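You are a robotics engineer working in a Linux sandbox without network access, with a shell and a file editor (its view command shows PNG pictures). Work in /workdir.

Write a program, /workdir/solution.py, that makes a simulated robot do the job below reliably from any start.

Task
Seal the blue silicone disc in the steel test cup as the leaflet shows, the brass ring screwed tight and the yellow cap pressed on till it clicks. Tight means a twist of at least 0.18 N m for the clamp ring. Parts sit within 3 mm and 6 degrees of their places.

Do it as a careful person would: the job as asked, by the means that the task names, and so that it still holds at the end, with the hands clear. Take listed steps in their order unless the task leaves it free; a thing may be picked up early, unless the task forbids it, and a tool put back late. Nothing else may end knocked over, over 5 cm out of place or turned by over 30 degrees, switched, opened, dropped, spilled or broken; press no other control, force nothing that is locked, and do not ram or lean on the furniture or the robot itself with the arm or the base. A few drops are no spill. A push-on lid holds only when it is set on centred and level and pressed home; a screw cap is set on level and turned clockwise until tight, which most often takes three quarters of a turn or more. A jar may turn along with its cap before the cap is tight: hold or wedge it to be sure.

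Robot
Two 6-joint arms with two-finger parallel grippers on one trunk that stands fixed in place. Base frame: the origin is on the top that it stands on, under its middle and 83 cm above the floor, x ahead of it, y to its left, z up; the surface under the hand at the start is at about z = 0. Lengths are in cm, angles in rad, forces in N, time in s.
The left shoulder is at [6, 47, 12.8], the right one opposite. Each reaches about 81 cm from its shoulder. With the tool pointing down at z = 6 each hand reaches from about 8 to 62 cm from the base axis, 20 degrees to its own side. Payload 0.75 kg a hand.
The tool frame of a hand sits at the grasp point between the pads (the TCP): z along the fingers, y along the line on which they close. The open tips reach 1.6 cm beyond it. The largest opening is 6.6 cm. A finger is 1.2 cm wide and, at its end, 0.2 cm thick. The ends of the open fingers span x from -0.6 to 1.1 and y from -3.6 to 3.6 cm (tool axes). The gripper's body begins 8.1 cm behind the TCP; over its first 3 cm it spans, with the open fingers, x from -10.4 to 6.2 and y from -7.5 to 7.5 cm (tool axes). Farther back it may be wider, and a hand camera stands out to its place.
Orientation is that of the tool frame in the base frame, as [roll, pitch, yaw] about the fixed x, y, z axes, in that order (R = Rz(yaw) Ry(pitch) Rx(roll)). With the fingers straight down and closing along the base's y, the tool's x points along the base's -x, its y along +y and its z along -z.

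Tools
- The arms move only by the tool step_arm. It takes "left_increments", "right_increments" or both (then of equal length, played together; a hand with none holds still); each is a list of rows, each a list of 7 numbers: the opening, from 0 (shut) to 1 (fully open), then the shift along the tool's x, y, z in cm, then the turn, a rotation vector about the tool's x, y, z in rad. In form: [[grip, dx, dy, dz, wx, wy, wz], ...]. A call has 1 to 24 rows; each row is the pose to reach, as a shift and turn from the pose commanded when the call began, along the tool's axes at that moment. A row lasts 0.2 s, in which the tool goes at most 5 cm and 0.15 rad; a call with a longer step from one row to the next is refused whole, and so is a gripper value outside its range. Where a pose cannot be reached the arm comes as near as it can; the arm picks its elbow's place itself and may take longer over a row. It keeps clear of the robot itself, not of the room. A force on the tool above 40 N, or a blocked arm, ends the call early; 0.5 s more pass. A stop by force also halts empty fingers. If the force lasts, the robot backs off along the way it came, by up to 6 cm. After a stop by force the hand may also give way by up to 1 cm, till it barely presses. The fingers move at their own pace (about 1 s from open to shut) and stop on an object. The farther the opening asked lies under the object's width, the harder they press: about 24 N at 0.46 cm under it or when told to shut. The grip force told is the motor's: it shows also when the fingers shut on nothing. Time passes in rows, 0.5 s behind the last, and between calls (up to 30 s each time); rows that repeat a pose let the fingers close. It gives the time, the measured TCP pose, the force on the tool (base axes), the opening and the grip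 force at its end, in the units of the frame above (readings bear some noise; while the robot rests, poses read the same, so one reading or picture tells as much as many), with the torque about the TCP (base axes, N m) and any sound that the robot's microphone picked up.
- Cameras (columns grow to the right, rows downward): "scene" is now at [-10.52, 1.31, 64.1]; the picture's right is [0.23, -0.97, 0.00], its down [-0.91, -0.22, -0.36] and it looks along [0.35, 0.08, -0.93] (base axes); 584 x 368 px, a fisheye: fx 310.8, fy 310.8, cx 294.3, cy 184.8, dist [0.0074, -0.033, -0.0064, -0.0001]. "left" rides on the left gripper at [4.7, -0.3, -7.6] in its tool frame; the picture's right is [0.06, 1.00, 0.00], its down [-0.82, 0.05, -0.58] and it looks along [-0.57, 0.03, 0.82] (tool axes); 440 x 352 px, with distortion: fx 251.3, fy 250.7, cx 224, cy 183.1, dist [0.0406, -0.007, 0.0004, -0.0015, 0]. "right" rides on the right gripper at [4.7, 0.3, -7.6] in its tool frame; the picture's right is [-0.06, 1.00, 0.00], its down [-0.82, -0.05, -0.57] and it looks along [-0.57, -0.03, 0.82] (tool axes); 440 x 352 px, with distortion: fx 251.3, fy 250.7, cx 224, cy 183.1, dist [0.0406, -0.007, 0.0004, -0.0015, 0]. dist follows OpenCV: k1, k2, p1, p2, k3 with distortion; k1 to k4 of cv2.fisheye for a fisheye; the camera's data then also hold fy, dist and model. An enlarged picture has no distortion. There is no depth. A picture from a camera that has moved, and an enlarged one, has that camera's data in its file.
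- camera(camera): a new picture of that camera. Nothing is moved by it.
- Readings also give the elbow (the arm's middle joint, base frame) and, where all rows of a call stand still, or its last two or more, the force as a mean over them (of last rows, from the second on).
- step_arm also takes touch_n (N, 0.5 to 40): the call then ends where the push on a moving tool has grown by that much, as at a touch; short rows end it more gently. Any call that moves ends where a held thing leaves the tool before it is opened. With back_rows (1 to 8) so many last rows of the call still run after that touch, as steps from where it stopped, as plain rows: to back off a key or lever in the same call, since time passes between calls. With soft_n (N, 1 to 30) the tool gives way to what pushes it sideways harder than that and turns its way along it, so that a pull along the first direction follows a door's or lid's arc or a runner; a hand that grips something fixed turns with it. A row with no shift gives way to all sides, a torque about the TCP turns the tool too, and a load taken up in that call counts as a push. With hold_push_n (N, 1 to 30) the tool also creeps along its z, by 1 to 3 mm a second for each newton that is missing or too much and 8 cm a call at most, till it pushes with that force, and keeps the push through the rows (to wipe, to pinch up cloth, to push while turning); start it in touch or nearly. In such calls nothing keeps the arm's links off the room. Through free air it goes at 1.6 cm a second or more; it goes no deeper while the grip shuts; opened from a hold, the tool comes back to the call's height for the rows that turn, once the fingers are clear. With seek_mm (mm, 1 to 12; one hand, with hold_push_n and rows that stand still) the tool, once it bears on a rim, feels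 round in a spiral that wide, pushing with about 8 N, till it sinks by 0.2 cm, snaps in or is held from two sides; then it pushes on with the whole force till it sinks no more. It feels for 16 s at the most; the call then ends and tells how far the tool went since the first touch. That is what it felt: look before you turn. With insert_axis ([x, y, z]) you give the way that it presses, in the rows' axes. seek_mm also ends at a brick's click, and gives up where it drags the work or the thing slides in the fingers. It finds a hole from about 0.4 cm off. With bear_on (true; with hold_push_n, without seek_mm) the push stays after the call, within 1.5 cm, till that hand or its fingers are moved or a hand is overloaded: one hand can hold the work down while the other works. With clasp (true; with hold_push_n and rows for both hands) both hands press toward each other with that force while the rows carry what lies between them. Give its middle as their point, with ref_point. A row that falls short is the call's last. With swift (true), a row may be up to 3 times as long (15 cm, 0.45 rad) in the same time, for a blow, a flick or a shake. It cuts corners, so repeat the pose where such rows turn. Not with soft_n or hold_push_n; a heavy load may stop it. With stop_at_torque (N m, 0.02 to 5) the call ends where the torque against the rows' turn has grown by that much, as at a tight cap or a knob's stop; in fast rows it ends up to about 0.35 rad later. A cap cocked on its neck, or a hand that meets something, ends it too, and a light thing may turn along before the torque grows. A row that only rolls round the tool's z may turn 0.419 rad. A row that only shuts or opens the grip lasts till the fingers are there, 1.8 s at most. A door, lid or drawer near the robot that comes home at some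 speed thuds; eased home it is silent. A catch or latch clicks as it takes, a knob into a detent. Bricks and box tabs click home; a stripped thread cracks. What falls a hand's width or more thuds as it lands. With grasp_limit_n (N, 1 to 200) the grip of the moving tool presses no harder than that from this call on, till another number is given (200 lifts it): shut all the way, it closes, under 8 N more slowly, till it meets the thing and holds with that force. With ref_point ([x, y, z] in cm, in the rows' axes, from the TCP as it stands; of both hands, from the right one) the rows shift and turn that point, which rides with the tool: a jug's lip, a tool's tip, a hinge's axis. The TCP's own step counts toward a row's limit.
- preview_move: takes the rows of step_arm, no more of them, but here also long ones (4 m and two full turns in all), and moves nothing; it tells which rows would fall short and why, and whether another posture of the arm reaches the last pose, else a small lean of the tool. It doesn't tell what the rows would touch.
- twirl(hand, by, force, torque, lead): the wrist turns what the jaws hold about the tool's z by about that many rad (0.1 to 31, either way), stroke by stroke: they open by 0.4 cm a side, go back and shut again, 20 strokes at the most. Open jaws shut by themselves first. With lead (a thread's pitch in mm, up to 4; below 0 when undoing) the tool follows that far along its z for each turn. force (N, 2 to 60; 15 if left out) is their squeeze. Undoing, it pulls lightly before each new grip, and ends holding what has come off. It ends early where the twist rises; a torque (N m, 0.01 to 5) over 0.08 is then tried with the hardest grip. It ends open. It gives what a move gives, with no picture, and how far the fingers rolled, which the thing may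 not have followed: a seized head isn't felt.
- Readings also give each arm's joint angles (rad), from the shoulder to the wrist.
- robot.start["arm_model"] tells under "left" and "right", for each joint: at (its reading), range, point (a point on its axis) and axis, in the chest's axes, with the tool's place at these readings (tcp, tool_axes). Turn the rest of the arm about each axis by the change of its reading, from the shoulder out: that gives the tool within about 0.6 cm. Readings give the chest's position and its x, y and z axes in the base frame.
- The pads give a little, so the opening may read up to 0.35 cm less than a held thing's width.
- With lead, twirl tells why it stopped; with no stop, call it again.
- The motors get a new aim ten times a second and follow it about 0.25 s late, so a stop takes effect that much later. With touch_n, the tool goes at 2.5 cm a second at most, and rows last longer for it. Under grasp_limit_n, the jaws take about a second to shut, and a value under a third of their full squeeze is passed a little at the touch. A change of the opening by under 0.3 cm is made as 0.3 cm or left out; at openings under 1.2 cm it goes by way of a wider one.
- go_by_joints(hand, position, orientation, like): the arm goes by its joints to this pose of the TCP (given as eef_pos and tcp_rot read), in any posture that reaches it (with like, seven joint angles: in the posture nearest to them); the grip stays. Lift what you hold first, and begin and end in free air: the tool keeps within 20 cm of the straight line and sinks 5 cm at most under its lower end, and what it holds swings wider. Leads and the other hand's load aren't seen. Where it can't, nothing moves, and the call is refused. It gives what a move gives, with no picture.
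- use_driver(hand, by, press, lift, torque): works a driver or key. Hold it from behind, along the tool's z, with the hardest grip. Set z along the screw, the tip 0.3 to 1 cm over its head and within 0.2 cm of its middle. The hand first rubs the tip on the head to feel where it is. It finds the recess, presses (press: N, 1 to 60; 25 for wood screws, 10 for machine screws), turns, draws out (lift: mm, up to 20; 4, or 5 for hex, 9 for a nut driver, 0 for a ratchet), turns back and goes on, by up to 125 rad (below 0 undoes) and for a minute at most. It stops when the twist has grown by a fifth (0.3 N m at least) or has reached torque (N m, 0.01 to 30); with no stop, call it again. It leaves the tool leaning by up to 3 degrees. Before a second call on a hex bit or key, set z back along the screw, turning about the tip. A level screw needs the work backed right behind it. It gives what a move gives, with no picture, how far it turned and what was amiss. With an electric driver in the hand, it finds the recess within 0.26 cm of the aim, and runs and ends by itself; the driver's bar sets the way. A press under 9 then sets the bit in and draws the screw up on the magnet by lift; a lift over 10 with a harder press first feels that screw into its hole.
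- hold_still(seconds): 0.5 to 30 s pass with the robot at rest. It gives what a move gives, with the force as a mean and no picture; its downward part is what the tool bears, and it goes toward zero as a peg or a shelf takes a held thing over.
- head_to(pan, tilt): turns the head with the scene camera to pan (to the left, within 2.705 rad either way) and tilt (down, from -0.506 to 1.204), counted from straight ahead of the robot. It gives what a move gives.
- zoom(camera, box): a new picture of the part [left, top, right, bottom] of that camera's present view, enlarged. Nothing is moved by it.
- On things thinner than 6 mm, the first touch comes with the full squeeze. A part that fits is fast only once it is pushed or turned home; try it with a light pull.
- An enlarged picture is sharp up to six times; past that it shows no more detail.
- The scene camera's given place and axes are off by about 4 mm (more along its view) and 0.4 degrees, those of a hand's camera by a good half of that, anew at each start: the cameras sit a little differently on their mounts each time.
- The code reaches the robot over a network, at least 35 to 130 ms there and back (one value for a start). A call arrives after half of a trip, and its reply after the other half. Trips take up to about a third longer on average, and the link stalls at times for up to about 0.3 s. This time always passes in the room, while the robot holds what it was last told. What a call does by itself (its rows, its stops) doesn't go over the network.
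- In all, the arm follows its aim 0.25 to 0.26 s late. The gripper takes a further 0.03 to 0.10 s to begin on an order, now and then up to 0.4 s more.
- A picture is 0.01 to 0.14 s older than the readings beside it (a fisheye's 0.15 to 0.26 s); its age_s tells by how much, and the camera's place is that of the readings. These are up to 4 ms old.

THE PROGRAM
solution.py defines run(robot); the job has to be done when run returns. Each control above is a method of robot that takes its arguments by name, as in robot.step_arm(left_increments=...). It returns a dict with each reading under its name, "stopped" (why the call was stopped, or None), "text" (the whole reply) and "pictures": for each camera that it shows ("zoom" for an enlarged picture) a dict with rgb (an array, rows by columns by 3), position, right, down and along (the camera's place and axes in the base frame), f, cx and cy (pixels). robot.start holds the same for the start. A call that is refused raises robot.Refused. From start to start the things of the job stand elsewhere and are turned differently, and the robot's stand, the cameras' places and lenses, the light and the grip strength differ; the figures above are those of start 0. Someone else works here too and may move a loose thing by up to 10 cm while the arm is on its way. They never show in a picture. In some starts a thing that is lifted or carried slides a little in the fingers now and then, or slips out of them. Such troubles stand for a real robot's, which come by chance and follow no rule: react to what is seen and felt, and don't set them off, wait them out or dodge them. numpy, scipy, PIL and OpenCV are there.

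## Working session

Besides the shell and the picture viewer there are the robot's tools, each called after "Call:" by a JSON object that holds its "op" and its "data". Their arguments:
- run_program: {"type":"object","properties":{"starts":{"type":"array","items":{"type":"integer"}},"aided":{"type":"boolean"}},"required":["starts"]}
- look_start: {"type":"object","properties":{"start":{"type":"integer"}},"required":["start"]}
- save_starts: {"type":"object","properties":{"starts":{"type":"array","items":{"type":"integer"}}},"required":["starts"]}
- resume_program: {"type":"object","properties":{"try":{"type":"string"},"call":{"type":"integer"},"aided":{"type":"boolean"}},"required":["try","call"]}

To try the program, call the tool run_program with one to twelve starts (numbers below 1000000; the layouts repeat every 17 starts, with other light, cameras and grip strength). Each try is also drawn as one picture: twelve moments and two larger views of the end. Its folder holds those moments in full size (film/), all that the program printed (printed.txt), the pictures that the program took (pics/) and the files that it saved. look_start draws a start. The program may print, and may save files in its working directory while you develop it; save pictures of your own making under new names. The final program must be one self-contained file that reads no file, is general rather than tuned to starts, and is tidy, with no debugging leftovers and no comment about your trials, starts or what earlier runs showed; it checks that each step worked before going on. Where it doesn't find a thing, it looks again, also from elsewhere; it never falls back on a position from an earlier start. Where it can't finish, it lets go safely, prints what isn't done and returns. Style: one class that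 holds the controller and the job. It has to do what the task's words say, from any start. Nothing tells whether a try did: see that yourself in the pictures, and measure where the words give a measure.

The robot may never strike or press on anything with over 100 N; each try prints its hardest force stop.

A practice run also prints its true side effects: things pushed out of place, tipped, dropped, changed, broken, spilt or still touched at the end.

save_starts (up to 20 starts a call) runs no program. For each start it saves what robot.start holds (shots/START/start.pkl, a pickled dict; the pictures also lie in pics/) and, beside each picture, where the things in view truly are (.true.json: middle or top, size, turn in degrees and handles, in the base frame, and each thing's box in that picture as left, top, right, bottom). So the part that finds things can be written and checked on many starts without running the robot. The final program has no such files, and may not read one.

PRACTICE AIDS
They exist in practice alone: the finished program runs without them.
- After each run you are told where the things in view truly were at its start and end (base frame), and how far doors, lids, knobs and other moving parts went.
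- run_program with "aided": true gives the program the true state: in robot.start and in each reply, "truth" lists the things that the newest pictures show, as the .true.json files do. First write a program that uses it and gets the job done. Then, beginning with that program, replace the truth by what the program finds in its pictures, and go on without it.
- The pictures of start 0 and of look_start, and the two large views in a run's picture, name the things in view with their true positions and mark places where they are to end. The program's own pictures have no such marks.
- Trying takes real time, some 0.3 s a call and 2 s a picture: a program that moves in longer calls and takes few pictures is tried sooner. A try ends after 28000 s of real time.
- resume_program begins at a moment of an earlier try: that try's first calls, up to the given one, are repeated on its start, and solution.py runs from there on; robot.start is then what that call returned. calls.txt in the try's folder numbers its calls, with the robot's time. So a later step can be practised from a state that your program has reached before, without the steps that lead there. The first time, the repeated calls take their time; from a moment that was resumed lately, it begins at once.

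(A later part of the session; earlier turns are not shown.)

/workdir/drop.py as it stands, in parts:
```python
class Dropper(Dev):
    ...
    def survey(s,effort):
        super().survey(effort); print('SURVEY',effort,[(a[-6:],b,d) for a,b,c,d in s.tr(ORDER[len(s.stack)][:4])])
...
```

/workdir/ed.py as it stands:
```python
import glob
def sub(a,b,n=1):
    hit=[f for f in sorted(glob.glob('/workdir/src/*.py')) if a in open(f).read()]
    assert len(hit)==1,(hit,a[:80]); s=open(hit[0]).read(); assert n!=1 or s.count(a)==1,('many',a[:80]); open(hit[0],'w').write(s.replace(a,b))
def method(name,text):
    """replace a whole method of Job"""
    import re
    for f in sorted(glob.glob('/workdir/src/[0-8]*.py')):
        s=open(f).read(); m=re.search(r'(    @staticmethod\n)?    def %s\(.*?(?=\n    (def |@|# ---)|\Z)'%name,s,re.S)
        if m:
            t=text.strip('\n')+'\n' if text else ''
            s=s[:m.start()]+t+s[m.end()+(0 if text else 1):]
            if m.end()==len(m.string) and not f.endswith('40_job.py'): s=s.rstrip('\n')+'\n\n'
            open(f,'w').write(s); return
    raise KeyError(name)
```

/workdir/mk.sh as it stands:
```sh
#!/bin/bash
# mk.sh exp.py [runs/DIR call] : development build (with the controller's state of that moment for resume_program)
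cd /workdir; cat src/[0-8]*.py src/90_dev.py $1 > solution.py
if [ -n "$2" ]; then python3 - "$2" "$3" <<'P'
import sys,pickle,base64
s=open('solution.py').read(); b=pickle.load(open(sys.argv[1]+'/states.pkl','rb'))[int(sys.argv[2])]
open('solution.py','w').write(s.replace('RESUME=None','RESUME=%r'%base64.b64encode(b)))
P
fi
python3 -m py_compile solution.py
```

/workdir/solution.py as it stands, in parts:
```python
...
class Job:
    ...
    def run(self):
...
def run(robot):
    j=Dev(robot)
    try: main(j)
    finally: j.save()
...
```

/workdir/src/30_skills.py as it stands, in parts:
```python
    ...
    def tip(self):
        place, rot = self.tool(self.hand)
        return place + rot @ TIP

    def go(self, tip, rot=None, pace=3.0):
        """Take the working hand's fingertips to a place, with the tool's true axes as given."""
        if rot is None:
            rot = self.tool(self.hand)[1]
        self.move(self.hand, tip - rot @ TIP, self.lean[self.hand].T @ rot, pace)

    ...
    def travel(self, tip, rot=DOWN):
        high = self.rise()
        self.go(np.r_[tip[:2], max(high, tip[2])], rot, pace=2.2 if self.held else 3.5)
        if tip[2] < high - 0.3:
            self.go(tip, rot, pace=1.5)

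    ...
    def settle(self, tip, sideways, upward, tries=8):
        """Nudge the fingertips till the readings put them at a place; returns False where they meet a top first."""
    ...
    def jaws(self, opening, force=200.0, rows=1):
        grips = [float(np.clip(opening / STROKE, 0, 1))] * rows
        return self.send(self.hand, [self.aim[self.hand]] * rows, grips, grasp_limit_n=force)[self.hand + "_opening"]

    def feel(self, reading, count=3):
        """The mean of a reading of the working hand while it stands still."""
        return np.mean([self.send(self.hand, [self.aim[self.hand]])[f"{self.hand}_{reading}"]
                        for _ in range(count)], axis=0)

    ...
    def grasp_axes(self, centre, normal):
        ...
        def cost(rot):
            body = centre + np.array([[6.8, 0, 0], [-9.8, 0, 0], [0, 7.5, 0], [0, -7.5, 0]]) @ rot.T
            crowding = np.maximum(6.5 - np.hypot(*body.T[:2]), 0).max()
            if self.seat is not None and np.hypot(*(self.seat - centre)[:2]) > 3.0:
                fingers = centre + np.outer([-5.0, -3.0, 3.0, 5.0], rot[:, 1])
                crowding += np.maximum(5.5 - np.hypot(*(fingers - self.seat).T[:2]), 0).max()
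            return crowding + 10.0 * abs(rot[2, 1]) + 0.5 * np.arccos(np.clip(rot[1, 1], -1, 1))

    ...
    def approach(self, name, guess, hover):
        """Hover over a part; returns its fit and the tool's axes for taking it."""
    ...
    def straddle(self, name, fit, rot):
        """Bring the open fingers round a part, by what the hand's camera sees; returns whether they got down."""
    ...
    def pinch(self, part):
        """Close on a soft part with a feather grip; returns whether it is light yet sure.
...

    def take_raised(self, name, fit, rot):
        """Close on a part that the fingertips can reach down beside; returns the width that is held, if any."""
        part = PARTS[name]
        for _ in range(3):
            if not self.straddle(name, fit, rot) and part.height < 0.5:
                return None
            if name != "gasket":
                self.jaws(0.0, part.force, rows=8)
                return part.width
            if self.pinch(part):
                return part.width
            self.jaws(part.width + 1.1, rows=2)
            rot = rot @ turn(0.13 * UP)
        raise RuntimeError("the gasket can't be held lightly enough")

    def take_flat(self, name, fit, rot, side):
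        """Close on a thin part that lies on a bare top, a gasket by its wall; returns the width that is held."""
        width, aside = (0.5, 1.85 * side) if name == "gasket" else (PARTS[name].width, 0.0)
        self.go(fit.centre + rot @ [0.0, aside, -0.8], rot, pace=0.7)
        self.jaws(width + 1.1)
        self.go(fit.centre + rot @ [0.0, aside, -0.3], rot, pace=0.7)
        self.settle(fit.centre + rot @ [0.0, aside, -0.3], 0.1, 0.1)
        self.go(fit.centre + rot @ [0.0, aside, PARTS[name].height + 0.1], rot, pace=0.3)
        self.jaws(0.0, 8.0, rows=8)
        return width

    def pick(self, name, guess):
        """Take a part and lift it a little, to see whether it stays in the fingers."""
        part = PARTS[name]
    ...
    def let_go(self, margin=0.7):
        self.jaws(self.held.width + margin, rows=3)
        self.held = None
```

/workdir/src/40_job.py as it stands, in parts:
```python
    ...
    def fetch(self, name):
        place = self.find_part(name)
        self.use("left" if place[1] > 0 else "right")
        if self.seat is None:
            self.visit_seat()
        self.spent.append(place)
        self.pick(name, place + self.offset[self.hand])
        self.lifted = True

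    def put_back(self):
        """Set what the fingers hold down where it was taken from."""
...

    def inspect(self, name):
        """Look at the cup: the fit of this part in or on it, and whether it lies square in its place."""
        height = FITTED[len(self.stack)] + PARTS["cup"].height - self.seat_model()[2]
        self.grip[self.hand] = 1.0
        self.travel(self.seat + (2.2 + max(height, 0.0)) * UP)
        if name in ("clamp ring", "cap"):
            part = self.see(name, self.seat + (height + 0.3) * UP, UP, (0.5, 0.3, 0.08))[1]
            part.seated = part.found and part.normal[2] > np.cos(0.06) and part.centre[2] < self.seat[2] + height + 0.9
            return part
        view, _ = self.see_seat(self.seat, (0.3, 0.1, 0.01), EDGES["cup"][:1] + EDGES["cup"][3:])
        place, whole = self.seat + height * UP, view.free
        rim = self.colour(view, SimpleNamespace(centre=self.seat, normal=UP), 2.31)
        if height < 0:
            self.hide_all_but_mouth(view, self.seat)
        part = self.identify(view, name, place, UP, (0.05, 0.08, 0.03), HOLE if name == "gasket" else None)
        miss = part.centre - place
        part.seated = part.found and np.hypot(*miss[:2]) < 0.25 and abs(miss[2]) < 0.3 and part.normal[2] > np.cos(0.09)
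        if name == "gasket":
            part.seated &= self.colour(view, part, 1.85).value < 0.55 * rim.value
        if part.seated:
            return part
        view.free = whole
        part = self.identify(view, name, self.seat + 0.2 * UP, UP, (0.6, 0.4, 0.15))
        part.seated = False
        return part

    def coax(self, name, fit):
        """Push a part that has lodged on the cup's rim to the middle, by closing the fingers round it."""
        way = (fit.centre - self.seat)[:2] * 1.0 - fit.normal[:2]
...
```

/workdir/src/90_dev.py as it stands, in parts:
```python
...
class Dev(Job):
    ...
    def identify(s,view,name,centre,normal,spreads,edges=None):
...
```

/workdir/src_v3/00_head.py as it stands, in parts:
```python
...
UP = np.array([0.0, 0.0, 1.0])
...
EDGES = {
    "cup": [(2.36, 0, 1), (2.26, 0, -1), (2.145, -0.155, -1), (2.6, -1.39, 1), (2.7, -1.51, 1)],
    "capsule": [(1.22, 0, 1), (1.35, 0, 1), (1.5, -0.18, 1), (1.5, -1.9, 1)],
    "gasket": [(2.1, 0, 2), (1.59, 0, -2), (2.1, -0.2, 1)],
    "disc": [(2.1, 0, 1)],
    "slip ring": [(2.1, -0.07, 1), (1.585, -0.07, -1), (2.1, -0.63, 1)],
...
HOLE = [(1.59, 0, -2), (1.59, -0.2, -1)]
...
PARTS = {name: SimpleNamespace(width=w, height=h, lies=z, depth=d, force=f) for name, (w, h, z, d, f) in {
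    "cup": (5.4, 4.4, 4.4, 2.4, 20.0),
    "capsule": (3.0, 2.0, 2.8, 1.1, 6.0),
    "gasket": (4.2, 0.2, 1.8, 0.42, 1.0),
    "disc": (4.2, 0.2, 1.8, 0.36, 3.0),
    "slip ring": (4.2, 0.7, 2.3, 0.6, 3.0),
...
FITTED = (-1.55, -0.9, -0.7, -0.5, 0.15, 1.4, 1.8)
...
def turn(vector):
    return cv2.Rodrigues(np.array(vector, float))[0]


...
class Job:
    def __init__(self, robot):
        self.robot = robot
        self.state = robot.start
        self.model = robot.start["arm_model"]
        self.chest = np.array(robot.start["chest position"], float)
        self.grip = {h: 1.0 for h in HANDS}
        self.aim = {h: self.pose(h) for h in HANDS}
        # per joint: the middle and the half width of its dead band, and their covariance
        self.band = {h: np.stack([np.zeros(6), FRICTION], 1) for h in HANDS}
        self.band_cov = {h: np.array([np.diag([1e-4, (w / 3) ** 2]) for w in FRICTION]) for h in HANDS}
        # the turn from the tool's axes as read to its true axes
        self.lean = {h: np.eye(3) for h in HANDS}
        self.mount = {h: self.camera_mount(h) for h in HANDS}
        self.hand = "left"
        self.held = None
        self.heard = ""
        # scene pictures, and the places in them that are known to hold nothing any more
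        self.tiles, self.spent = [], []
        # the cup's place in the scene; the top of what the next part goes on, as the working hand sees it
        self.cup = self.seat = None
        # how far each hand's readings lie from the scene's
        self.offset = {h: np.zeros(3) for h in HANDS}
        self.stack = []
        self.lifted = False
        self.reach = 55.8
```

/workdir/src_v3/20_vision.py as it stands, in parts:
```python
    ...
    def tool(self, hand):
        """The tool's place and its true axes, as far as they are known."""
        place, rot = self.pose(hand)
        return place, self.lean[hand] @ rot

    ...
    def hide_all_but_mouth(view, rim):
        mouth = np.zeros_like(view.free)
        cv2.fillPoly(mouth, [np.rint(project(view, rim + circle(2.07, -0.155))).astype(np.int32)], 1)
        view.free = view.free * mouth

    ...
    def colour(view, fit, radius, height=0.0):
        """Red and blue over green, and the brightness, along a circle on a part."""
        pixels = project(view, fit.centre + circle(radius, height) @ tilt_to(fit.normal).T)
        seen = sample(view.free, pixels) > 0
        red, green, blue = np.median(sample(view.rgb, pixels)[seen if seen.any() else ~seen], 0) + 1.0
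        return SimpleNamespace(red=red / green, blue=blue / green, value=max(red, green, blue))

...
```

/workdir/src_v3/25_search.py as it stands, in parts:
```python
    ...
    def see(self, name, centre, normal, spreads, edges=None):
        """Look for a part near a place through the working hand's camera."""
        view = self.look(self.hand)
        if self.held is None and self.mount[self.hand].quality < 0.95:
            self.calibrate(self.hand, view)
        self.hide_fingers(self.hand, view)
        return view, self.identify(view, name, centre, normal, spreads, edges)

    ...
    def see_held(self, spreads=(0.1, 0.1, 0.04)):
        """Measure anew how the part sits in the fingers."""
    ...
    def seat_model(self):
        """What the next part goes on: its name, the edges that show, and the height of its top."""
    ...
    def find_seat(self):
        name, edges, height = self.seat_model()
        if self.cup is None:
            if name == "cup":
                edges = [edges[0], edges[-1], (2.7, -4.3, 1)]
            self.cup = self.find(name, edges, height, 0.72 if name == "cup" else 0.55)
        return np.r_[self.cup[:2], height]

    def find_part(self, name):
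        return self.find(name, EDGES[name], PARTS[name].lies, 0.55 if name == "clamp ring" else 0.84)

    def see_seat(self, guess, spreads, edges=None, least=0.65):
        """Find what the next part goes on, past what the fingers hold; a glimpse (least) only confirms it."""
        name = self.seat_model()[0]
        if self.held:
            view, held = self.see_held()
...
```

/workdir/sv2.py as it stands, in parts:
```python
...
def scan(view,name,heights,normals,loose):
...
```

View /tmp/m.png

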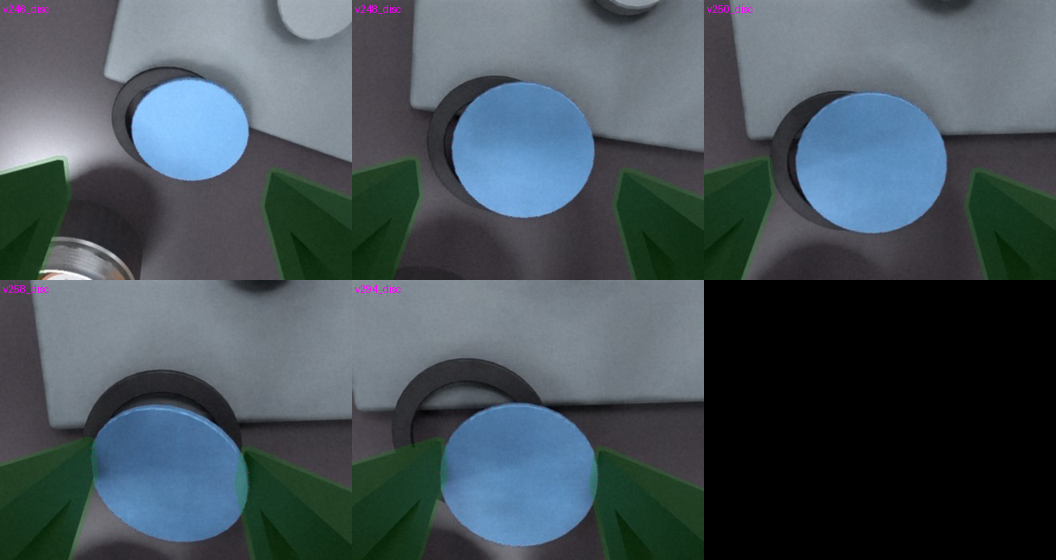

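```bash
cd /workdir; cat > /tmp/e.py <<'E'
from ed import *
sub('''        # scene pictures, and the places in them that are known to hold nothing any more
        self.tiles, self.spent = [], []
''','''        # scene pictures, and the places in them that are known to hold nothing any more
        self.tiles, self.spent = [], []
        # places where the part at hand was sought in vain, and ways of closing on it that were in the way of a finger
        self.misled, self.barred = [], []
''')
method('find','''
    def find(self, name, edges, heights, least):
        """The top of a part in the scene, looking again where the pictures at hand don't show it."""
        def count(centre, places):
            return sum(np.hypot(*(centre - place)[:2]) < 3.2 for place in places)

        for effort in range(4):
            if effort or not self.tiles:
                self.survey(effort)
            taken, enough = self.spent + ([] if self.cup is None else [self.cup]), least - 0.07 * effort
            found = [(score - 0.2 * count(centre, self.misled), centre) for view in self.tiles for height in heights
                     for score, centre in self.scan(view, name, edges, height)
                     if score > enough and not count(centre, taken)]
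            score, centre = max(found, key=lambda candidate: candidate[0], default=(0.0, None))
            if score > enough or found and effort == 3:
                return centre
        raise RuntimeError(f"the {name} is nowhere to be seen")
''')
sub('self.cup = self.find(name, edges, height, 0.72','self.cup = self.find(name, edges, [height], 0.72')
method('find_part','''
    def find_part(self, name):
        """Look for a part where it lies ready, and lower down, where it comes to lie if it falls."""
        part = PARTS[name]
        least = {"clamp ring": 0.55, "gasket": 0.6}.get(name, 0.77)
        return self.find(name, EDGES[name], {part.lies, min(part.lies, part.height + 0.6)}, least)
''')
sub('''        self.spent.append(place)
        self.pick(name, place + self.offset[self.hand])
''','''        self.spent.append(place)
        self.misled.append(place)
        self.pick(name, place + self.offset[self.hand])
        self.misled = []
''')
sub('''            return crowding + 10.0''','''            crowding += 8.0 * sum(abs(rot[:, 1] @ way) ** 6 for way in self.barred)
            return crowding + 10.0''')
method('take_raised','''
    def take_raised(self, name, fit, rot):
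        """Close on a part that the fingertips can reach down beside; returns the width that is held, if any."""
        part = PARTS[name]
        for _ in range(3):
            if not self.straddle(name, fit, rot):
                if part.height < 0.5 or (self.tip() - fit.centre) @ rot[:, 2] < 0.35 * part.depth:
                    return None
            if name != "gasket":
                self.jaws(0.0, part.force, rows=8)
                return part.width
            if self.pinch(part):
                return part.width
            self.jaws(part.width + 1.1, rows=2)
            rot = rot @ turn(0.13 * UP)
        raise RuntimeError("the gasket can't be held lightly enough")
''')
method('take_flat','''
    def take_flat(self, name, fit, rot, side):
        """Close on a thin part that lies on a bare top, a gasket by its wall; returns the width that is held, if any."""
        width, aside = (0.5, 1.85 * side) if name == "gasket" else (PARTS[name].width, 0.0)
        self.go(fit.centre + rot @ [0.0, aside, -1.0], rot, pace=0.7)
        self.jaws(width + 1.1)
        self.go(fit.centre + rot @ [0.0, aside, -0.3], rot, pace=0.5)
        if not self.settle(fit.centre + rot @ [0.0, aside, -0.3], 0.1, 0.1):
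            return None
        self.go(fit.centre + rot @ [0.0, aside, PARTS[name].height + 0.1], rot, pace=0.3)
        self.jaws(0.0, 8.0, rows=8)
        return width
''')
method('pick','''
    def lift(self, name, fit, width):
        """Lift what the fingers have closed on a little; returns whether it stays in them."""
        part = PARTS[name]
        place, rot = self.tool(self.hand)
        before = rot.T @ (fit.centre - place) * [1, width < part.width, 1]
        self.held = SimpleNamespace(name=name, centre=before, normal=rot.T @ fit.normal, width=width,
                                    home=(self.tip(), rot))
        self.go(self.tip() - 0.5 * rot[:, 2], rot, pace=0.5)
        try:
            self.see_held((0.1, 0.2, 0.03))
        except RuntimeError:
            self.jaws(width + 1.1, rows=2)
            return False
        slid = self.held.centre[2] - before[2]
        if slid < 0.5 * part.depth and self.feel("finger_force") > 0.25:
            return True
        if part.height > 0.5:
            self.go(self.tip() + max(0.5 - slid, 0.0) * rot[:, 2], rot, pace=0.5)
        self.let_go(1.1)
        return False

    def pick(self, name, guess):
        """Take a part, from another side where something is in the way of a finger."""
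        part, self.barred = PARTS[name], []
        for attempt in range(5):
            fit, rot = self.approach(name, guess, 4.0 if attempt == 0 else 2.5)
            flat = part.height < 0.5 and fit.centre[2] - self.offset[self.hand][2] < part.lies - 0.55
            width = None if flat else self.take_raised(name, fit, rot)
            if not width and part.height < 0.5:
                width = self.take_flat(name, fit, rot, (-1) ** attempt)
            if not width:
                self.barred.append(rot[:, 1])
            elif self.lift(name, fit, width):
                self.barred = []
                return
            guess = fit.centre
            self.go(self.tip() - 1.5 * rot[:, 2], rot, pace=1.0)
        raise RuntimeError(f"the {name} doesn't stay in the fingers")
''')
method('inspect','''
    def inspect(self, name):
        """Look at the cup: the fit of this part in or on it, and whether it lies square in its place."""
        height = FITTED[len(self.stack)] + PARTS["cup"].height - self.seat_model()[2]
        self.grip[self.hand] = 1.0
        self.travel(self.seat + (2.2 + max(height, 0.0)) * UP)
        if name in ("clamp ring", "cap"):
            part = self.see(name, self.seat + (height + 0.3) * UP, UP, (0.5, 0.3, 0.08))[1]
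            part.seated = part.found and part.normal[2] > np.cos(0.06) and part.centre[2] < self.seat[2] + height + 0.9
            return part
        view, _ = self.see_seat(self.seat, (0.3, 0.1, 0.01), EDGES["cup"][:1] + EDGES["cup"][3:])
        place, whole = self.seat + height * UP, view.free
        rim = self.colour(view, SimpleNamespace(centre=self.seat, normal=UP), 2.31)
        brightest = 0.55 * rim.value if name == "gasket" else np.inf
        if height < 0:
            self.hide_all_but_mouth(view, self.seat)
        part = self.identify(view, name, place, UP, (0.05, 0.08, 0.03), HOLE if name == "gasket" else None)
        miss = part.centre - place
        part.seated = (part.found and self.colour(view, part, 1.85).value < brightest
                       and np.hypot(*miss[:2]) < 0.25 and abs(miss[2]) < 0.3 and part.normal[2] > np.cos(0.09))
        if part.seated:
            return part
        view.free = whole
        part = self.identify(view, name, self.seat + 0.2 * UP, UP, (0.6, 0.4, 0.15))
        part.found &= part.quality > 0.6 and self.colour(view, part, 1.85).value < brightest
        part.seated = False
        return part
''')
E
python3 /tmp/e.py 2>&1 || PYTHONPATH=. python3 /tmp/e.py; grep -n "barred\|misled" src/*.py | cut -c1-140; cat dr.py | head -20
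```

```text
src/00_head.py:106:        self.misled, self.barred = [], []
src/25_search.py:83:            found = [(score - 0.2 * count(centre, self.misled), centre) for view in self.tiles for height in heights
src/30_skills.py:111:            crowding += 8.0 * sum(abs(rot[:, 1] @ way) ** 6 for way in self.barred)
src/30_skills.py:219:        part, self.barred = PARTS[name], []
src/30_skills.py:227:                self.barred.append(rot[:, 1])
src/30_skills.py:229:                self.barred = []
src/40_job.py:36:        self.misled.append(place)
src/40_job.py:38:        self.misled = []
"""dr.py RUNNO: each forced or natural drop, where it landed (tilt), calls to recover, setbacks"""
import sys,glob,re,collections
for run in sum([sorted(glob.glob(f'runs/{r}_start*')) or [f'runs/{r}'] for r in sys.argv[1:]],[]):
    txt=open(run+'/dbg.txt').read(); secs=re.split(r'\n(?=\d+ ===== )',txt); print('##',run[5:])
    for i,sec in enumerate(secs):
        n0=int(sec.split()[0]); n1=max([int(x) for x in re.findall(r'^(\d+) ',sec,re.M)])
        d=re.search(r'DROP.*?\n.*?(SURVEY \d (.*?)\n|\Z)',sec,re.S)
        sb=collections.Counter(re.sub(r'the (gasket|disc|capsule|slip ring|clamp ring|cap) ','',x) for x in re.findall(r'SETBACK (?!forced)(.*?) @',sec))
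        print('  ',sec.split('\n')[0].replace('===== ',''),'+%d'%(n1-n0),(d[2] or '').replace("'",'') if d else '',dict(sb) or '', 'FAILED' if 'Not fitted' in sec else '')
```

```bash
cd /workdir; ./mk.sh drop.py
```

```text
(no output)
```

Call:
{"op": "run_program", "data": {"starts": [51,55,57,58,59,60,61,62], "aided": true}}

```text
start 51: the program ran to its end; ended at 922 s after 621 calls; force stops 0; side effects: none; picture: runs/055_start51/film.png
truly, at the start (base frame, cm): test cup middle [2.5, -23.5, 2.2], turned -140.0 degrees; desiccant capsule middle [29.5, 14.4, 1.8], turned -78.0 degrees; flat gasket middle [22.2, 12.9, 1.7], turned -78.0 degrees; silicone disc middle [23.8, 5.1, 1.7], turned -78.0 degrees; flat gasket middle [31.1, 6.6, 1.7], turned -78.0 degrees; slip ring middle [21.6, -14.4, 2.0], turned -89.0 degrees; clamp ring middle [38.6, -27.2, 1.2], turned -127.0 degrees; dust cap middle [11.1, 6.5, 0.6], turned -108.0 degrees; rubber strip middle [35.0, 60.0, 1.9], turned -180.0 degrees; parts board middle [35.0, 60.5, 0.8], turned -180.0 degrees; strip fixture middle [54.0, 58.8, 3.7], turned -180.0 degrees; wiring chart middle [65.0, 42.8, 17.6], turned -180.0 degrees; table sign middle [54.0, 28.0, 5.5], turned -174.0 degrees; sealed button tin middle [23.5, -42.5, 1.7], turned -97.0 degrees; sealed pad case middle [32.2, -42.5, 1.6], turned -86.0 degrees; parts board middle [27.0, -42.5, 0.4], turned -90.0 degrees
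truly, at the end (base frame, cm): test cup middle [18.2, -5.2, 2.2], turned -159.0 degrees; clamp ring middle [18.2, -5.2, 4.6], turned -151.0 degrees; dust cap middle [18.2, -5.2, 5.6], turned -99.0 degrees; sealed button tin middle [23.5, -42.5, 1.7], turned -97.0 degrees; parts board middle [27.0, -42.5, 0.4], turned -90.0 degrees; sealed pad case middle [32.2, -42.5, 1.6], turned -86.0 degrees; parts board middle [24.6, -18.3, 0.9], turned -89.0 degrees; parts board middle [25.9, 9.5, 0.9], turned -78.0 degrees; rubber strip middle [35.0, 60.0, 1.9], turned -180.0 degrees; parts board middle [35.0, 60.5, 0.8], turned -180.0 degrees; table sign middle [54.0, 28.0, 5.5], turned -174.0 degrees
truly, parts that move: sixth island drawer slides from 0 (shut) to 360 (open) mm: 0 at the start, 0 to 0 on the way, 0 at the end

start 55: the program ran to its end; ended at 1102 s after 757 calls; force stops 0; side effects: none; picture: runs/055_start55/film.png
truly, at the start (base frame, cm): test cup middle [24.9, 4.6, 2.2], turned -5.0 degrees; desiccant capsule middle [28.3, 28.8, 1.8], turned -68.0 degrees; flat gasket middle [21.4, 26.1, 1.7], turned -68.0 degrees; silicone disc middle [24.3, 18.6, 1.7], turned -68.0 degrees; flat gasket middle [31.3, 21.4, 1.7], turned -68.0 degrees; slip ring middle [14.8, -14.3, 2.0], turned -99.0 degrees; clamp ring middle [39.9, -28.8, 1.2], turned 58.0 degrees; dust cap middle [15.0, 2.3, 0.6], turned 91.0 degrees; parts board middle [25.6, 23.5, 0.9], turned -68.0 degrees; parts board middle [17.2, -18.7, 0.9], turned -99.0 degrees; table sign middle [54.0, 28.0, 5.5], turned -174.0 degrees; leaflet middle [67.1, -8.5, 13.3], turned -104.0 degrees; sealed pad case middle [32.2, -42.5, 1.6], turned -86.0 degrees; parts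 board middle [27.0, -42.5, 0.4], turned -90.0 degrees; sealed button tin middle [23.5, -42.5, 1.7], turned -97.0 degrees
truly, at the end (base frame, cm): test cup middle [24.7, 4.2, 2.2], turned -33.0 degrees; desiccant capsule middle [24.7, 4.3, 2.0], turned -107.0 degrees; silicone disc middle [24.6, 4.2, 3.6], turned -21.0 degrees; flat gasket middle [24.6, 4.3, 3.4], turned -155.0 degrees; clamp ring middle [24.7, 4.2, 4.6], turned 24.0 degrees; dust cap middle [24.7, 4.2, 5.6], turned 91.0 degrees; sealed button tin middle [23.5, -42.5, 1.7], turned -97.0 degrees; parts board middle [27.0, -42.5, 0.4], turned -90.0 degrees; sealed pad case middle [32.2, -42.5, 1.6], turned -86.0 degrees; parts board middle [25.6, 23.6, 0.9], turned -69.0 degrees; parts board middle [17.2, -18.7, 0.9], turned -99.0 degrees; rubber strip middle [35.0, 60.0, 1.9], turned 180.0 degrees; parts board middle [35.0, 60.5, 0.8], turned 180.0 degrees; table sign middle [54.0, 28.0, 5.5], turned -174.0 degrees
truly, parts that move: sixth island drawer slides from 0 (shut) to 360 (open) mm: 0 at the start, 0 to 0 on the way, 0 at the end

start 57: the program ran to its end; ended at 937 s after 624 calls; force stops 0; side effects: none; picture: runs/055_start57/film.png
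truly, at the start (base frame, cm): test cup middle [21.6, -0.3, 2.2], turned 150.0 degrees; desiccant capsule middle [30.0, 21.3, 1.8], turned -77.0 degrees; flat gasket middle [22.7, 19.6, 1.7], turned -77.0 degrees; silicone disc middle [24.5, 11.9, 1.7], turned -77.0 degrees; flat gasket middle [31.8, 13.6, 1.7], turned -77.0 degrees; slip ring middle [16.7, -14.3, 2.0], turned -90.0 degrees; clamp ring middle [33.3, -25.2, 1.2], turned -86.0 degrees; dust cap middle [13.5, -26.2, 1.4], turned -4.0 degrees; parts board middle [26.5, 16.4, 0.9], turned -77.0 degrees; parts board middle [19.7, -18.3, 0.9], turned -90.0 degrees; table sign middle [54.0, 28.0, 5.5], turned -174.0 degrees; sealed pad case middle [32.2, -42.5, 1.6], turned -86.0 degrees; parts board middle [27.0, -42.5, 0.4], turned -90.0 degrees; sealed button tin middle [23.5, -42.5, 1.7], turned -97.0 degrees; leaflet middle [73.7, -2.9, 13.3], turned -97.0 degrees; wiring chart middle [65.0, 42.7, 17.6], turned 180.0 degrees
truly, at the end (base frame, cm): test cup middle [21.8, -0.5, 2.2], turned 106.0 degrees; desiccant capsule middle [21.7, -0.5, 2.0], turned -120.0 degrees; flat gasket middle [21.7, -0.5, 3.8], turned 107.0 degrees; silicone disc middle [21.7, -0.5, 3.6], turned -41.0 degrees; flat gasket middle [21.8, -0.4, 3.4], turned -122.0 degrees; clamp ring middle [21.8, -0.5, 4.6], turned -135.0 degrees; dust cap middle [21.8, -0.5, 5.6], turned -3.0 degrees; sealed button tin middle [23.5, -42.5, 1.7], turned -97.0 degrees; parts board middle [27.0, -42.5, 0.4], turned -90.0 degrees; sealed pad case middle [32.2, -42.5, 1.6], turned -86.0 degrees; parts board middle [19.7, -18.3, 0.9], turned -90.0 degrees; parts board middle [26.5, 16.5, 0.9], turned -77.0 degrees; rubber strip middle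 [35.0, 60.0, 1.9], turned 180.0 degrees; parts board middle [35.0, 60.5, 0.8], turned 180.0 degrees; table sign middle [54.0, 28.0, 5.5], turned -174.0 degrees
truly, parts that move: sixth island drawer slides from 0 (shut) to 360 (open) mm: 0 at the start, 0 to 0 on the way, 0 at the end

start 58: the program ran to its end; ended at 948 s after 632 calls; force stops 0; side effects: none; picture: runs/055_start58/film.png
truly, at the start (base frame, cm): test cup middle [24.4, -5.4, 2.2], turned -154.0 degrees; desiccant capsule middle [30.5, 18.8, 1.8], turned -114.0 degrees; flat gasket middle [23.6, 22.0, 1.7], turned -114.0 degrees; silicone disc middle [20.3, 14.7, 1.7], turned -114.0 degrees; flat gasket middle [27.1, 11.6, 1.7], turned -114.0 degrees; slip ring middle [19.8, -17.6, 2.0], turned -90.0 degrees; clamp ring middle [36.7, -20.9, 1.2], turned -99.0 degrees; dust cap middle [11.3, -30.6, 0.6], turned -172.0 degrees; parts board middle [24.7, 17.1, 0.9], turned -114.0 degrees; table sign middle [54.0, 28.0, 5.5], turned -174.0 degrees; parts board middle [22.8, -21.6, 0.9], turned -90.0 degrees; leaflet middle [65.0, -11.3, 13.3], turned -106.0 degrees; wiring chart middle [65.0, 42.7, 17.6], turned 180.0 degrees; sealed pad case middle [32.2, -42.5, 1.6], turned -86.0 degrees; sealed button tin middle [23.5, -42.5, 1.7], turned -97.0 degrees; parts board middle [27.0, -42.5, 0.4], turned -90.0 degrees
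truly, at the end (base frame, cm): test cup middle [17.7, -0.4, 2.2], turned -162.0 degrees; clamp ring middle [17.7, -0.4, 4.6], turned -94.0 degrees; dust cap middle [17.7, -0.4, 5.6], turned -175.0 degrees; sealed button tin middle [23.5, -42.5, 1.7], turned -97.0 degrees; parts board middle [27.0, -42.5, 0.4], turned -90.0 degrees; sealed pad case middle [32.2, -42.5, 1.6], turned -86.0 degrees; parts board middle [22.8, -21.6, 0.9], turned -90.0 degrees; parts board middle [24.7, 17.1, 0.9], turned -114.0 degrees; rubber strip middle [35.0, 60.0, 1.9], turned 180.0 degrees; parts board middle [35.0, 60.5, 0.8], turned 180.0 degrees; table sign middle [54.0, 28.0, 5.5], turned -174.0 degrees
truly, parts that move: seventh island drawer slides from 0 (shut) to 360 (open) mm: 0 at the start, 0 to 0 on the way, 0 at the end

start 59: the program ran to its end; ended at 796 s after 546 calls; force stops 0; side effects: none; picture: runs/055_start59/film.png
truly, at the start (base frame, cm): test cup middle [21.3, 4.2, 2.2], turned -59.0 degrees; desiccant capsule middle [28.5, 26.5, 1.8], turned -82.0 degrees; flat gasket middle [21.1, 25.4, 1.7], turned -82.0 degrees; silicone disc middle [22.2, 17.5, 1.7], turned -82.0 degrees; flat gasket middle [29.7, 18.6, 1.7], turned -82.0 degrees; slip ring middle [18.6, -16.2, 2.0], turned -113.0 degrees; clamp ring middle [40.5, -21.3, 1.2], turned 25.0 degrees; dust cap middle [25.9, -7.1, 0.6], turned 59.0 degrees; parts board middle [19.9, -21.1, 0.9], turned -113.0 degrees; parts board middle [24.6, 21.9, 0.9], turned -82.0 degrees; table sign middle [54.0, 28.0, 5.5], turned -174.0 degrees; leaflet middle [72.1, -3.0, 13.3], turned -97.0 degrees
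truly, at the end (base frame, cm): test cup middle [20.3, 4.8, 2.2], turned 77.0 degrees; desiccant capsule middle [20.2, 4.7, 2.0], turned 55.0 degrees; flat gasket middle [20.3, 4.7, 3.8], turned 148.0 degrees; silicone disc middle [20.3, 4.7, 3.6], turned 60.0 degrees; flat gasket middle [20.3, 4.8, 3.4], turned 54.0 degrees; clamp ring middle [20.3, 4.8, 4.6], turned 156.0 degrees; dust cap middle [20.3, 4.8, 5.6], turned 54.0 degrees; sealed button tin middle [23.5, -42.5, 1.7], turned -97.0 degrees; parts board middle [27.0, -42.5, 0.4], turned -90.0 degrees; sealed pad case middle [32.2, -42.5, 1.6], turned -86.0 degrees; parts board middle [24.6, 21.9, 0.9], turned -82.0 degrees; parts board middle [19.9, -21.1, 0.9], turned -113.0 degrees; rubber strip middle [35.0, 60.0, 1.9], turned 180.0 degrees; parts board middle [35.0, 60.5, 0.8], turned 180.0 degrees; table sign middle [54.0, 28.0, 5.5], turned -174.0 degrees
truly, parts that move: sixth island drawer slides from 0 (shut) to 360 (open) mm: 0 at the start, 0 to 0 on the way, 0 at the end

start 60: the program ran to its end; ended at 1018 s after 680 calls; force stops 0; side effects: none; picture: runs/055_start60/film.png
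truly, at the start (base frame, cm): test cup middle [17.8, 4.2, 2.2], turned -4.0 degrees; desiccant capsule middle [28.6, 27.6, 1.8], turned -74.0 degrees; flat gasket middle [21.4, 25.5, 1.7], turned -74.0 degrees; silicone disc middle [23.6, 17.8, 1.7], turned -74.0 degrees; flat gasket middle [30.8, 19.9, 1.7], turned -74.0 degrees; slip ring middle [22.6, -14.4, 2.0], turned -90.0 degrees; clamp ring middle [31.3, -31.3, 1.2], turned 92.0 degrees; dust cap middle [16.4, -26.5, 1.1], turned 0.0 degrees; parts board middle [25.4, 22.5, 0.9], turned -74.0 degrees; parts board middle [25.6, -18.4, 0.9], turned -90.0 degrees; table sign middle [54.0, 28.0, 5.5], turned -174.0 degrees; wiring chart middle [65.0, 42.7, 17.6], turned 180.0 degrees; leaflet middle [71.9, -6.6, 13.3], turned -80.0 degrees; rubber strip middle [35.0, 60.0, 1.9], turned 180.0 degrees; sealed pad case middle [32.2, -42.5, 1.6], turned -86.0 degrees; parts board middle [35.0, 60.5, 0.8], turned 180.0 degrees
truly, at the end (base frame, cm): test cup middle [17.8, 3.7, 2.2], turned -36.0 degrees; desiccant capsule middle [17.7, 3.8, 2.0], turned 162.0 degrees; flat gasket middle [17.8, 3.8, 3.8], turned -51.0 degrees; clamp ring middle [17.8, 3.7, 4.6], turned 53.0 degrees; dust cap middle [17.8, 3.7, 5.6], turned -35.0 degrees; sealed button tin middle [23.5, -42.5, 1.7], turned -97.0 degrees; parts board middle [27.0, -42.5, 0.4], turned -90.0 degrees; sealed pad case middle [32.2, -42.5, 1.6], turned -86.0 degrees; parts board middle [25.6, 21.9, 0.9], turned -74.0 degrees; parts board middle [25.6, -18.3, 0.9], turned -90.0 degrees; rubber strip middle [35.0, 60.0, 1.9], turned 180.0 degrees; parts board middle [35.0, 60.5, 0.8], turned 180.0 degrees; table sign middle [54.0, 28.0, 5.5],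 turned -174.0 degrees
truly, parts that move: sixth island drawer slides from 0 (shut) to 360 (open) mm: 0 at the start, 0 to 0 on the way, 0 at the end

start 61: the program ran to its end; ended at 524 s after 382 calls; force stops 0; side effects: none; picture: runs/055_start61/film.png
truly, at the start (base frame, cm): test cup middle [19.1, -6.9, 2.2], turned 177.0 degrees; desiccant capsule middle [30.9, 22.3, 1.8], turned -103.0 degrees; flat gasket middle [23.6, 24.0, 1.7], turned -103.0 degrees; silicone disc middle [21.8, 16.2, 1.7], turned -103.0 degrees; flat gasket middle [29.1, 14.5, 1.7], turned -103.0 degrees; slip ring middle [22.0, -16.6, 2.0], turned -100.0 degrees; clamp ring middle [34.5, -23.4, 1.6], turned 24.0 degrees; dust cap middle [17.6, 3.1, 0.6], turned -174.0 degrees; parts board middle [25.6, 19.4, 0.9], turned -103.0 degrees; parts board middle [24.3, -21.1, 0.9], turned -100.0 degrees; table sign middle [54.0, 28.0, 5.5], turned -174.0 degrees; sealed pad case middle [32.2, -42.5, 1.6], turned -86.0 degrees; sealed button tin middle [23.5, -42.5, 1.7], turned -97.0 degrees; parts board middle [27.0, -42.5, 0.4], turned -90.0 degrees; wiring chart middle [65.0, 42.7, 17.6], turned 180.0 degrees
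truly, at the end (base frame, cm): test cup middle [19.1, -6.9, 2.2], turned 177.0 degrees; desiccant capsule middle [24.8, 9.1, 1.5], turned 163.0 degrees; flat gasket middle [23.6, 24.0, 1.7], turned -103.0 degrees; silicone disc middle [21.8, 16.2, 1.7], turned -103.0 degrees; flat gasket middle [29.1, 14.5, 1.7], turned -103.0 degrees; slip ring middle [22.0, -16.6, 2.0], turned -100.0 degrees; clamp ring middle [34.5, -23.4, 1.6], turned 24.0 degrees; dust cap middle [17.6, 3.1, 0.6], turned -174.0 degrees; sealed button tin middle [23.5, -42.5, 1.7], turned -97.0 degrees; parts board middle [27.0, -42.5, 0.4], turned -90.0 degrees; sealed pad case middle [32.2, -42.5, 1.6], turned -86.0 degrees; parts board middle [24.3, -21.1, 0.9], turned -100.0 degrees; parts board middle [25.6, 19.4, 0.9], turned -103.0 degrees; rubber strip middle [35.0, 60.0, 1.9], turned 180.0 degrees; parts board middle [35.0, 60.5, 0.8], turned 180.0 degrees; table sign middle [54.0, 28.0, 5.5], turned -174.0 degrees
truly, parts that move: sixth island drawer slides from 0 (shut) to 360 (open) mm: 0 at the start, 0 to 0 on the way, 0 at the end

start 62: the program ran to its end; ended at 531 s after 413 calls; force stops 0; side effects: none; picture: runs/055_start62/film.png
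truly, at the start (base frame, cm): test cup middle [9.7, 1.7, 2.2], turned 92.0 degrees; desiccant capsule middle [30.8, 11.6, 1.8], turned -109.0 degrees; flat gasket middle [23.7, 14.0, 1.7], turned -109.0 degrees; silicone disc middle [21.1, 6.5, 1.7], turned -109.0 degrees; flat gasket middle [28.2, 4.0, 1.7], turned -109.0 degrees; slip ring middle [21.9, -15.9, 2.0], turned -81.0 degrees; clamp ring middle [36.4, -24.4, 1.6], turned -46.0 degrees; dust cap middle [24.8, -27.2, 1.4], turned -176.0 degrees; parts board middle [25.2, 9.3, 0.9], turned -109.0 degrees; parts board middle [25.4, -19.4, 0.9], turned -81.0 degrees; table sign middle [54.0, 28.0, 5.5], turned -174.0 degrees; sealed pad case middle [32.2, -42.5, 1.6], turned -86.0 degrees; sealed button tin middle [23.5, -42.5, 1.7], turned -97.0 degrees; parts board middle [27.0, -42.5, 0.4], turned -90.0 degrees; leaflet middle [69.3, -10.8, 13.3], turned -107.0 degrees
truly, at the end (base frame, cm): test cup middle [18.1, -4.9, 2.2], turned 122.0 degrees; desiccant capsule middle [24.5, 6.4, 2.3], turned -113.0 degrees; flat gasket middle [23.7, 14.0, 1.7], turned -109.0 degrees; silicone disc middle [21.0, 6.5, 1.7], turned -110.0 degrees; flat gasket middle [28.0, 4.0, 1.7], turned -112.0 degrees; slip ring middle [21.9, -15.9, 2.0], turned -81.0 degrees; clamp ring middle [36.4, -24.4, 1.6], turned -46.0 degrees; dust cap middle [24.8, -27.2, 1.4], turned -176.0 degrees; sealed button tin middle [23.5, -42.5, 1.7], turned -97.0 degrees; parts board middle [27.0, -42.5, 0.4], turned -90.0 degrees; sealed pad case middle [32.2, -42.5, 1.6], turned -86.0 degrees; parts board middle [25.4, -19.4, 0.9], turned -81.0 degrees; parts board middle [25.2, 9.3, 0.9], turned -109.0 degrees; rubber strip middle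 [35.0, 60.0, 1.9], turned 180.0 degrees; parts board middle [35.0, 60.5, 0.8], turned 180.0 degrees; table sign middle [54.0, 28.0, 5.5], turned -174.0 degrees
truly, parts that move: sixth island drawer slides from 0 (shut) to 360 (open) mm: 0 at the start, 0 to 0 on the way, 0 at the end
```

```bash
cd /workdir; python3 dr.py 055 | cut -c1-250; grep -n "DROP\|SURVEY\|FIND\|SETBACK\|Not fit" runs/055_start61/dbg.txt | cut -c1-150 | head -30
```

```text
## 055_start51
   0 capsule +104 [(apsule, [22.0, 1.4, 1.8], 0)] {'is not in the fingers': 1} 
   104 gasket +78 [(gasket, [22.2, 12.9, 1.7], 0), (gasket, [26.8, 2.7, 1.4], 15)] {'is not in the fingers': 2} 
   182 disc +82 [(e disc, [21.6, 1.3, 0.9], 0)] {'is not in the fingers': 1} 
   264 gasket +81 [(gasket, [25.0, 0.3, 0.8], 19)] {'is not in the fingers': 1, 'is not where it was seen': 1} 
   345 slip ring +57 [(p ring, [21.6, -14.2, 2.0], 0)] {'is not in the fingers': 1} 
   402 clamp ring +124 [(p ring, [26.5, -14.2, 2.0], 0)] {'is not in the fingers': 1} 
   526 cap +94 [(st cap, [13.6, 1.0, 0.6], 0)] {'is not in the fingers': 1} 
## 055_start55
   0 capsule +70 [(apsule, [27.5, 21.6, 1.8], 0)] {'is not in the fingers': 1} 
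   70 gasket +201 [(gasket, [23.5, 12.5, 0.7], 16), (gasket, [31.3, 21.4, 1.7], 0)] {'is not in the fingers': 3} 
   271 disc +63 [(e disc, [24.7, 12.1, 0.6], 15)] {'is not in the fingers': 1} 
   334 gasket +67 [(gasket, [23.6, 12.7, 0.7], 16), (gasket, [24.9, 4.6, 3.4], 0)] {'is not in the fingers': 1} 
   401 slip ring +98 [(p ring, [14.8, -14.4, 2.0], 0)] {'is not in the fingers': 2, 'stopped in row 9 (right hand): the held thing left the tool; the comma': 1} 
   499 clamp ring +173 [(p ring, [31.6, -6.3, 1.2], 0)] {'is not in the fingers': 1} 
   672 cap +84 [(apsule, [24.7, 4.3, 2.0], 0), (st cap, [14.5, 0.7, 0.6], 0)] {'is not in the fingers': 1} 
## 055_start57
   0 capsule +65 [(apsule, [27.6, 14.8, 1.8], 0)] {'is not in the fingers': 1} 
   65 gasket +83 [(gasket, [22.3, 17.1, 1.5], 16), (gasket, [31.8, 13.6, 1.7], 0)] {'is not in the fingers': 1} 
   148 disc +102 [(e disc, [23.2, 6.8, 0.8], 21)] {'is not in the fingers': 1, 'is not where it was seen': 1} 
   250 gasket +88 [(gasket, [22.4, 7.0, 0.9], 0), (gasket, [21.6, -0.2, 3.4], 0)] {'is not in the fingers': 1} 
   338 slip ring +83 [(p ring, [19.3, -7.4, 0.4], 0)] {'is not in the fingers': 1} 
   421 clamp ring +126 [(p ring, [33.2, -25.3, 1.2], 0)] {'is not in the fingers': 1} 
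   547 cap +76 [(apsule, [21.7, -0.5, 2.0], 0), (st cap, [14.4, -22.5, 1.4], 0)] {'is not in the fingers': 1} 
## 055_start58
   0 capsule +109 [(apsule, [22.6, 7.7, 1.5], 26)] {'the cup is not where it was seen': 1, 'is not in the fingers': 1} 
   109 gasket +118 [(gasket, [23.6, 21.9, 1.7], 0), (gasket, [21.0, 3.9, 0.1], 0)] {'is not in the fingers': 1} 
   227 disc +62 [(e disc, [20.2, 12.8, 1.5], 17)] {'is not in the fingers': 1} 
   289 gasket +63 [(gasket, [20.7, 3.9, 0.1], 0)] {'is not in the fingers': 1} 
   352 slip ring +64 [(p ring, [19.4, -16.7, 1.8], 19)] {'is not in the fingers': 1} 
   416 clamp ring +141 [(p ring, [29.4, -9.0, 1.2], 0)] {'is not in the fingers': 1} 
   557 cap +74 [(st cap, [11.5, -30.4, 0.6], 0)] {'is not in the fingers': 1} 
## 055_start59
   0 capsule +65 [(apsule, [26.5, 20.4, 1.8], 0)] {'is not in the fingers': 1} 
   65 gasket +70 [(gasket, [21.4, 12.0, 0.7], 16), (gasket, [29.7, 18.6, 1.7], 0)] {'is not in the fingers': 1} 
   135 disc +56 [(e disc, [22.0, 17.5, 1.7], 0)] {'is not in the fingers': 1} 
   191 gasket +68 [(gasket, [21.5, 11.8, 0.6], 15), (gasket, [21.3, 4.2, 3.4], 0)] {'is not in the fingers': 1} 
   259 slip ring +63 [(p ring, [20.7, -2.0, 0.4], 0)] {'is not in the fingers': 1} 
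   322 clamp ring +143 [(p ring, [38.0, -14.3, 1.2], 0)] {'is not in the fingers': 1} 
   465 cap +80 [(apsule, [20.2, 4.7, 2.0], 0), (st cap, [25.8, -7.3, 0.6], 0)] {'is not in the fingers': 1} 
## 055_start60
   0 capsule +68 [(apsule, [23.1, 13.8, 2.1], 16)] {'is not in the fingers': 1} 
   68 gasket +137 [(gasket, [21.3, 25.0, 1.7], 0), (gasket, [31.0, 19.0, 1.8], 21)] {'is not in the fingers': 3} 
   205 disc +75 [(e disc, [21.0, 11.0, 0.7], 17)] {'is not in the fingers': 1} 
   280 gasket +78 [(gasket, [27.8, 15.1, 0.9], 0)] {'is not in the fingers': 1} 
   358 slip ring +108  {'stopped in row 5 (right hand): the held thing left the tool; the comma': 1, 'is not in the fingers': 2, 'stopped in row 13 (right hand): the held thing left the tool; the comm': 1} 
   466 clamp ring +131 [(p ring, [29.4, -26.5, 2.0], 0)] {'is not in the fingers': 1} 
   597 cap +82 [(apsule, [17.8, 4.0, 2.0], 0), (st cap, [16.2, -7.5, 0.6], 0)] {'is not in the fingers': 1} 
## 055_start61
   0 capsule +341 [(apsule, [24.8, 9.1, 1.5], 90)] {'is not in the fingers': 1, 'is nowhere to be seen': 8} FAILED
## 055_start62
   0 capsule +372 [(apsule, [24.5, 6.4, 2.3], 90)] {'is not in the fingers': 1, 'is nowhere to be seen': 8} FAILED
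2:SURVEY 0 [('apsule', [30.9, 22.3, 1.8], 0)]
3:6 FIND cup [18.76 -6.82  4.4 ]
4:6 FIND capsule [30.81 22.46  2.6 ]
13:DROP capsule at [23.85  4.76  3.8 ] @25
14:SETBACK forced drop @25
18:SETBACK the capsule is not in the fingers @29
23:SURVEY 0 [('apsule', [24.8, 9.1, 1.5], 90)]
24:SURVEY 1 [('apsule', [24.8, 9.1, 1.5], 90)]
25:SURVEY 2 [('apsule', [24.8, 9.1, 1.5], 90)]
26:SURVEY 3 [('apsule', [24.8, 9.1, 1.5], 90)]
27:SETBACK the capsule is nowhere to be seen @74
32:SURVEY 0 [('apsule', [24.8, 9.1, 1.5], 90)]
33:SURVEY 1 [('apsule', [24.8, 9.1, 1.5], 90)]
34:SURVEY 2 [('apsule', [24.8, 9.1, 1.5], 90)]
35:SURVEY 3 [('apsule', [24.8, 9.1, 1.5], 90)]
36:SETBACK the capsule is nowhere to be seen @118
41:SURVEY 0 [('apsule', [24.8, 9.1, 1.5], 90)]
42:SURVEY 1 [('apsule', [24.8, 9.1, 1.5], 90)]
43:SURVEY 2 [('apsule', [24.8, 9.1, 1.5], 90)]
44:SURVEY 3 [('apsule', [24.8, 9.1, 1.5], 90)]
45:SETBACK the capsule is nowhere to be seen @162
50:SURVEY 0 [('apsule', [24.8, 9.1, 1.5], 90)]
51:SURVEY 1 [('apsule', [24.8, 9.1, 1.5], 90)]
52:SURVEY 2 [('apsule', [24.8, 9.1, 1.5], 90)]
53:SURVEY 3 [('apsule', [24.8, 9.1, 1.5], 90)]
54:SETBACK the capsule is nowhere to be seen @206
59:SURVEY 0 [('apsule', [24.8, 9.1, 1.5], 90)]
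60:SURVEY 1 [('apsule', [24.8, 9.1, 1.5], 90)]
61:SURVEY 2 [('apsule', [24.8, 9.1, 1.5], 90)]
62:SURVEY 3 [('apsule', [24.8, 9.1, 1.5], 90)]
```

```bash
cd /workdir; cat > fin.sh <<'E'
#!/bin/bash
cd /workdir; { cat src/[0-8]*.py; printf '\n\ndef run(robot):\n    Job(robot).run()\n'; } > solution.py; python3 -m py_compile solution.py; python3 -m pyflakes solution.py 2>/dev/null; awk 'length>120{print FILENAME": "FNR": "length}' solution.py; wc -l solution.py
E
chmod +x fin.sh; ./fin.sh; tail -22 solution.py; cp -r src src_v4
```

```text
solution.py: 804: 121
solution.py: 859: 121
1177 solution.py
                    raise
                self.tiles = []
                if self.held is None:
                    self.jaws(STROKE)

    def run(self):
        try:
            for name in ORDER:
                self.fit_part(name)
        except (RuntimeError, self.robot.Refused) as reason:
            print(f"Not fitted: {', '.join(ORDER[len(self.stack):])} ({reason}).")
        try:
            if self.held:
                self.put_back()
            for hand in HANDS:
                self.park(hand)
        except (RuntimeError, self.robot.Refused) as reason:
            print(f"The hands are not parked ({reason}).")


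def run(robot):
    Job(robot).run()
```

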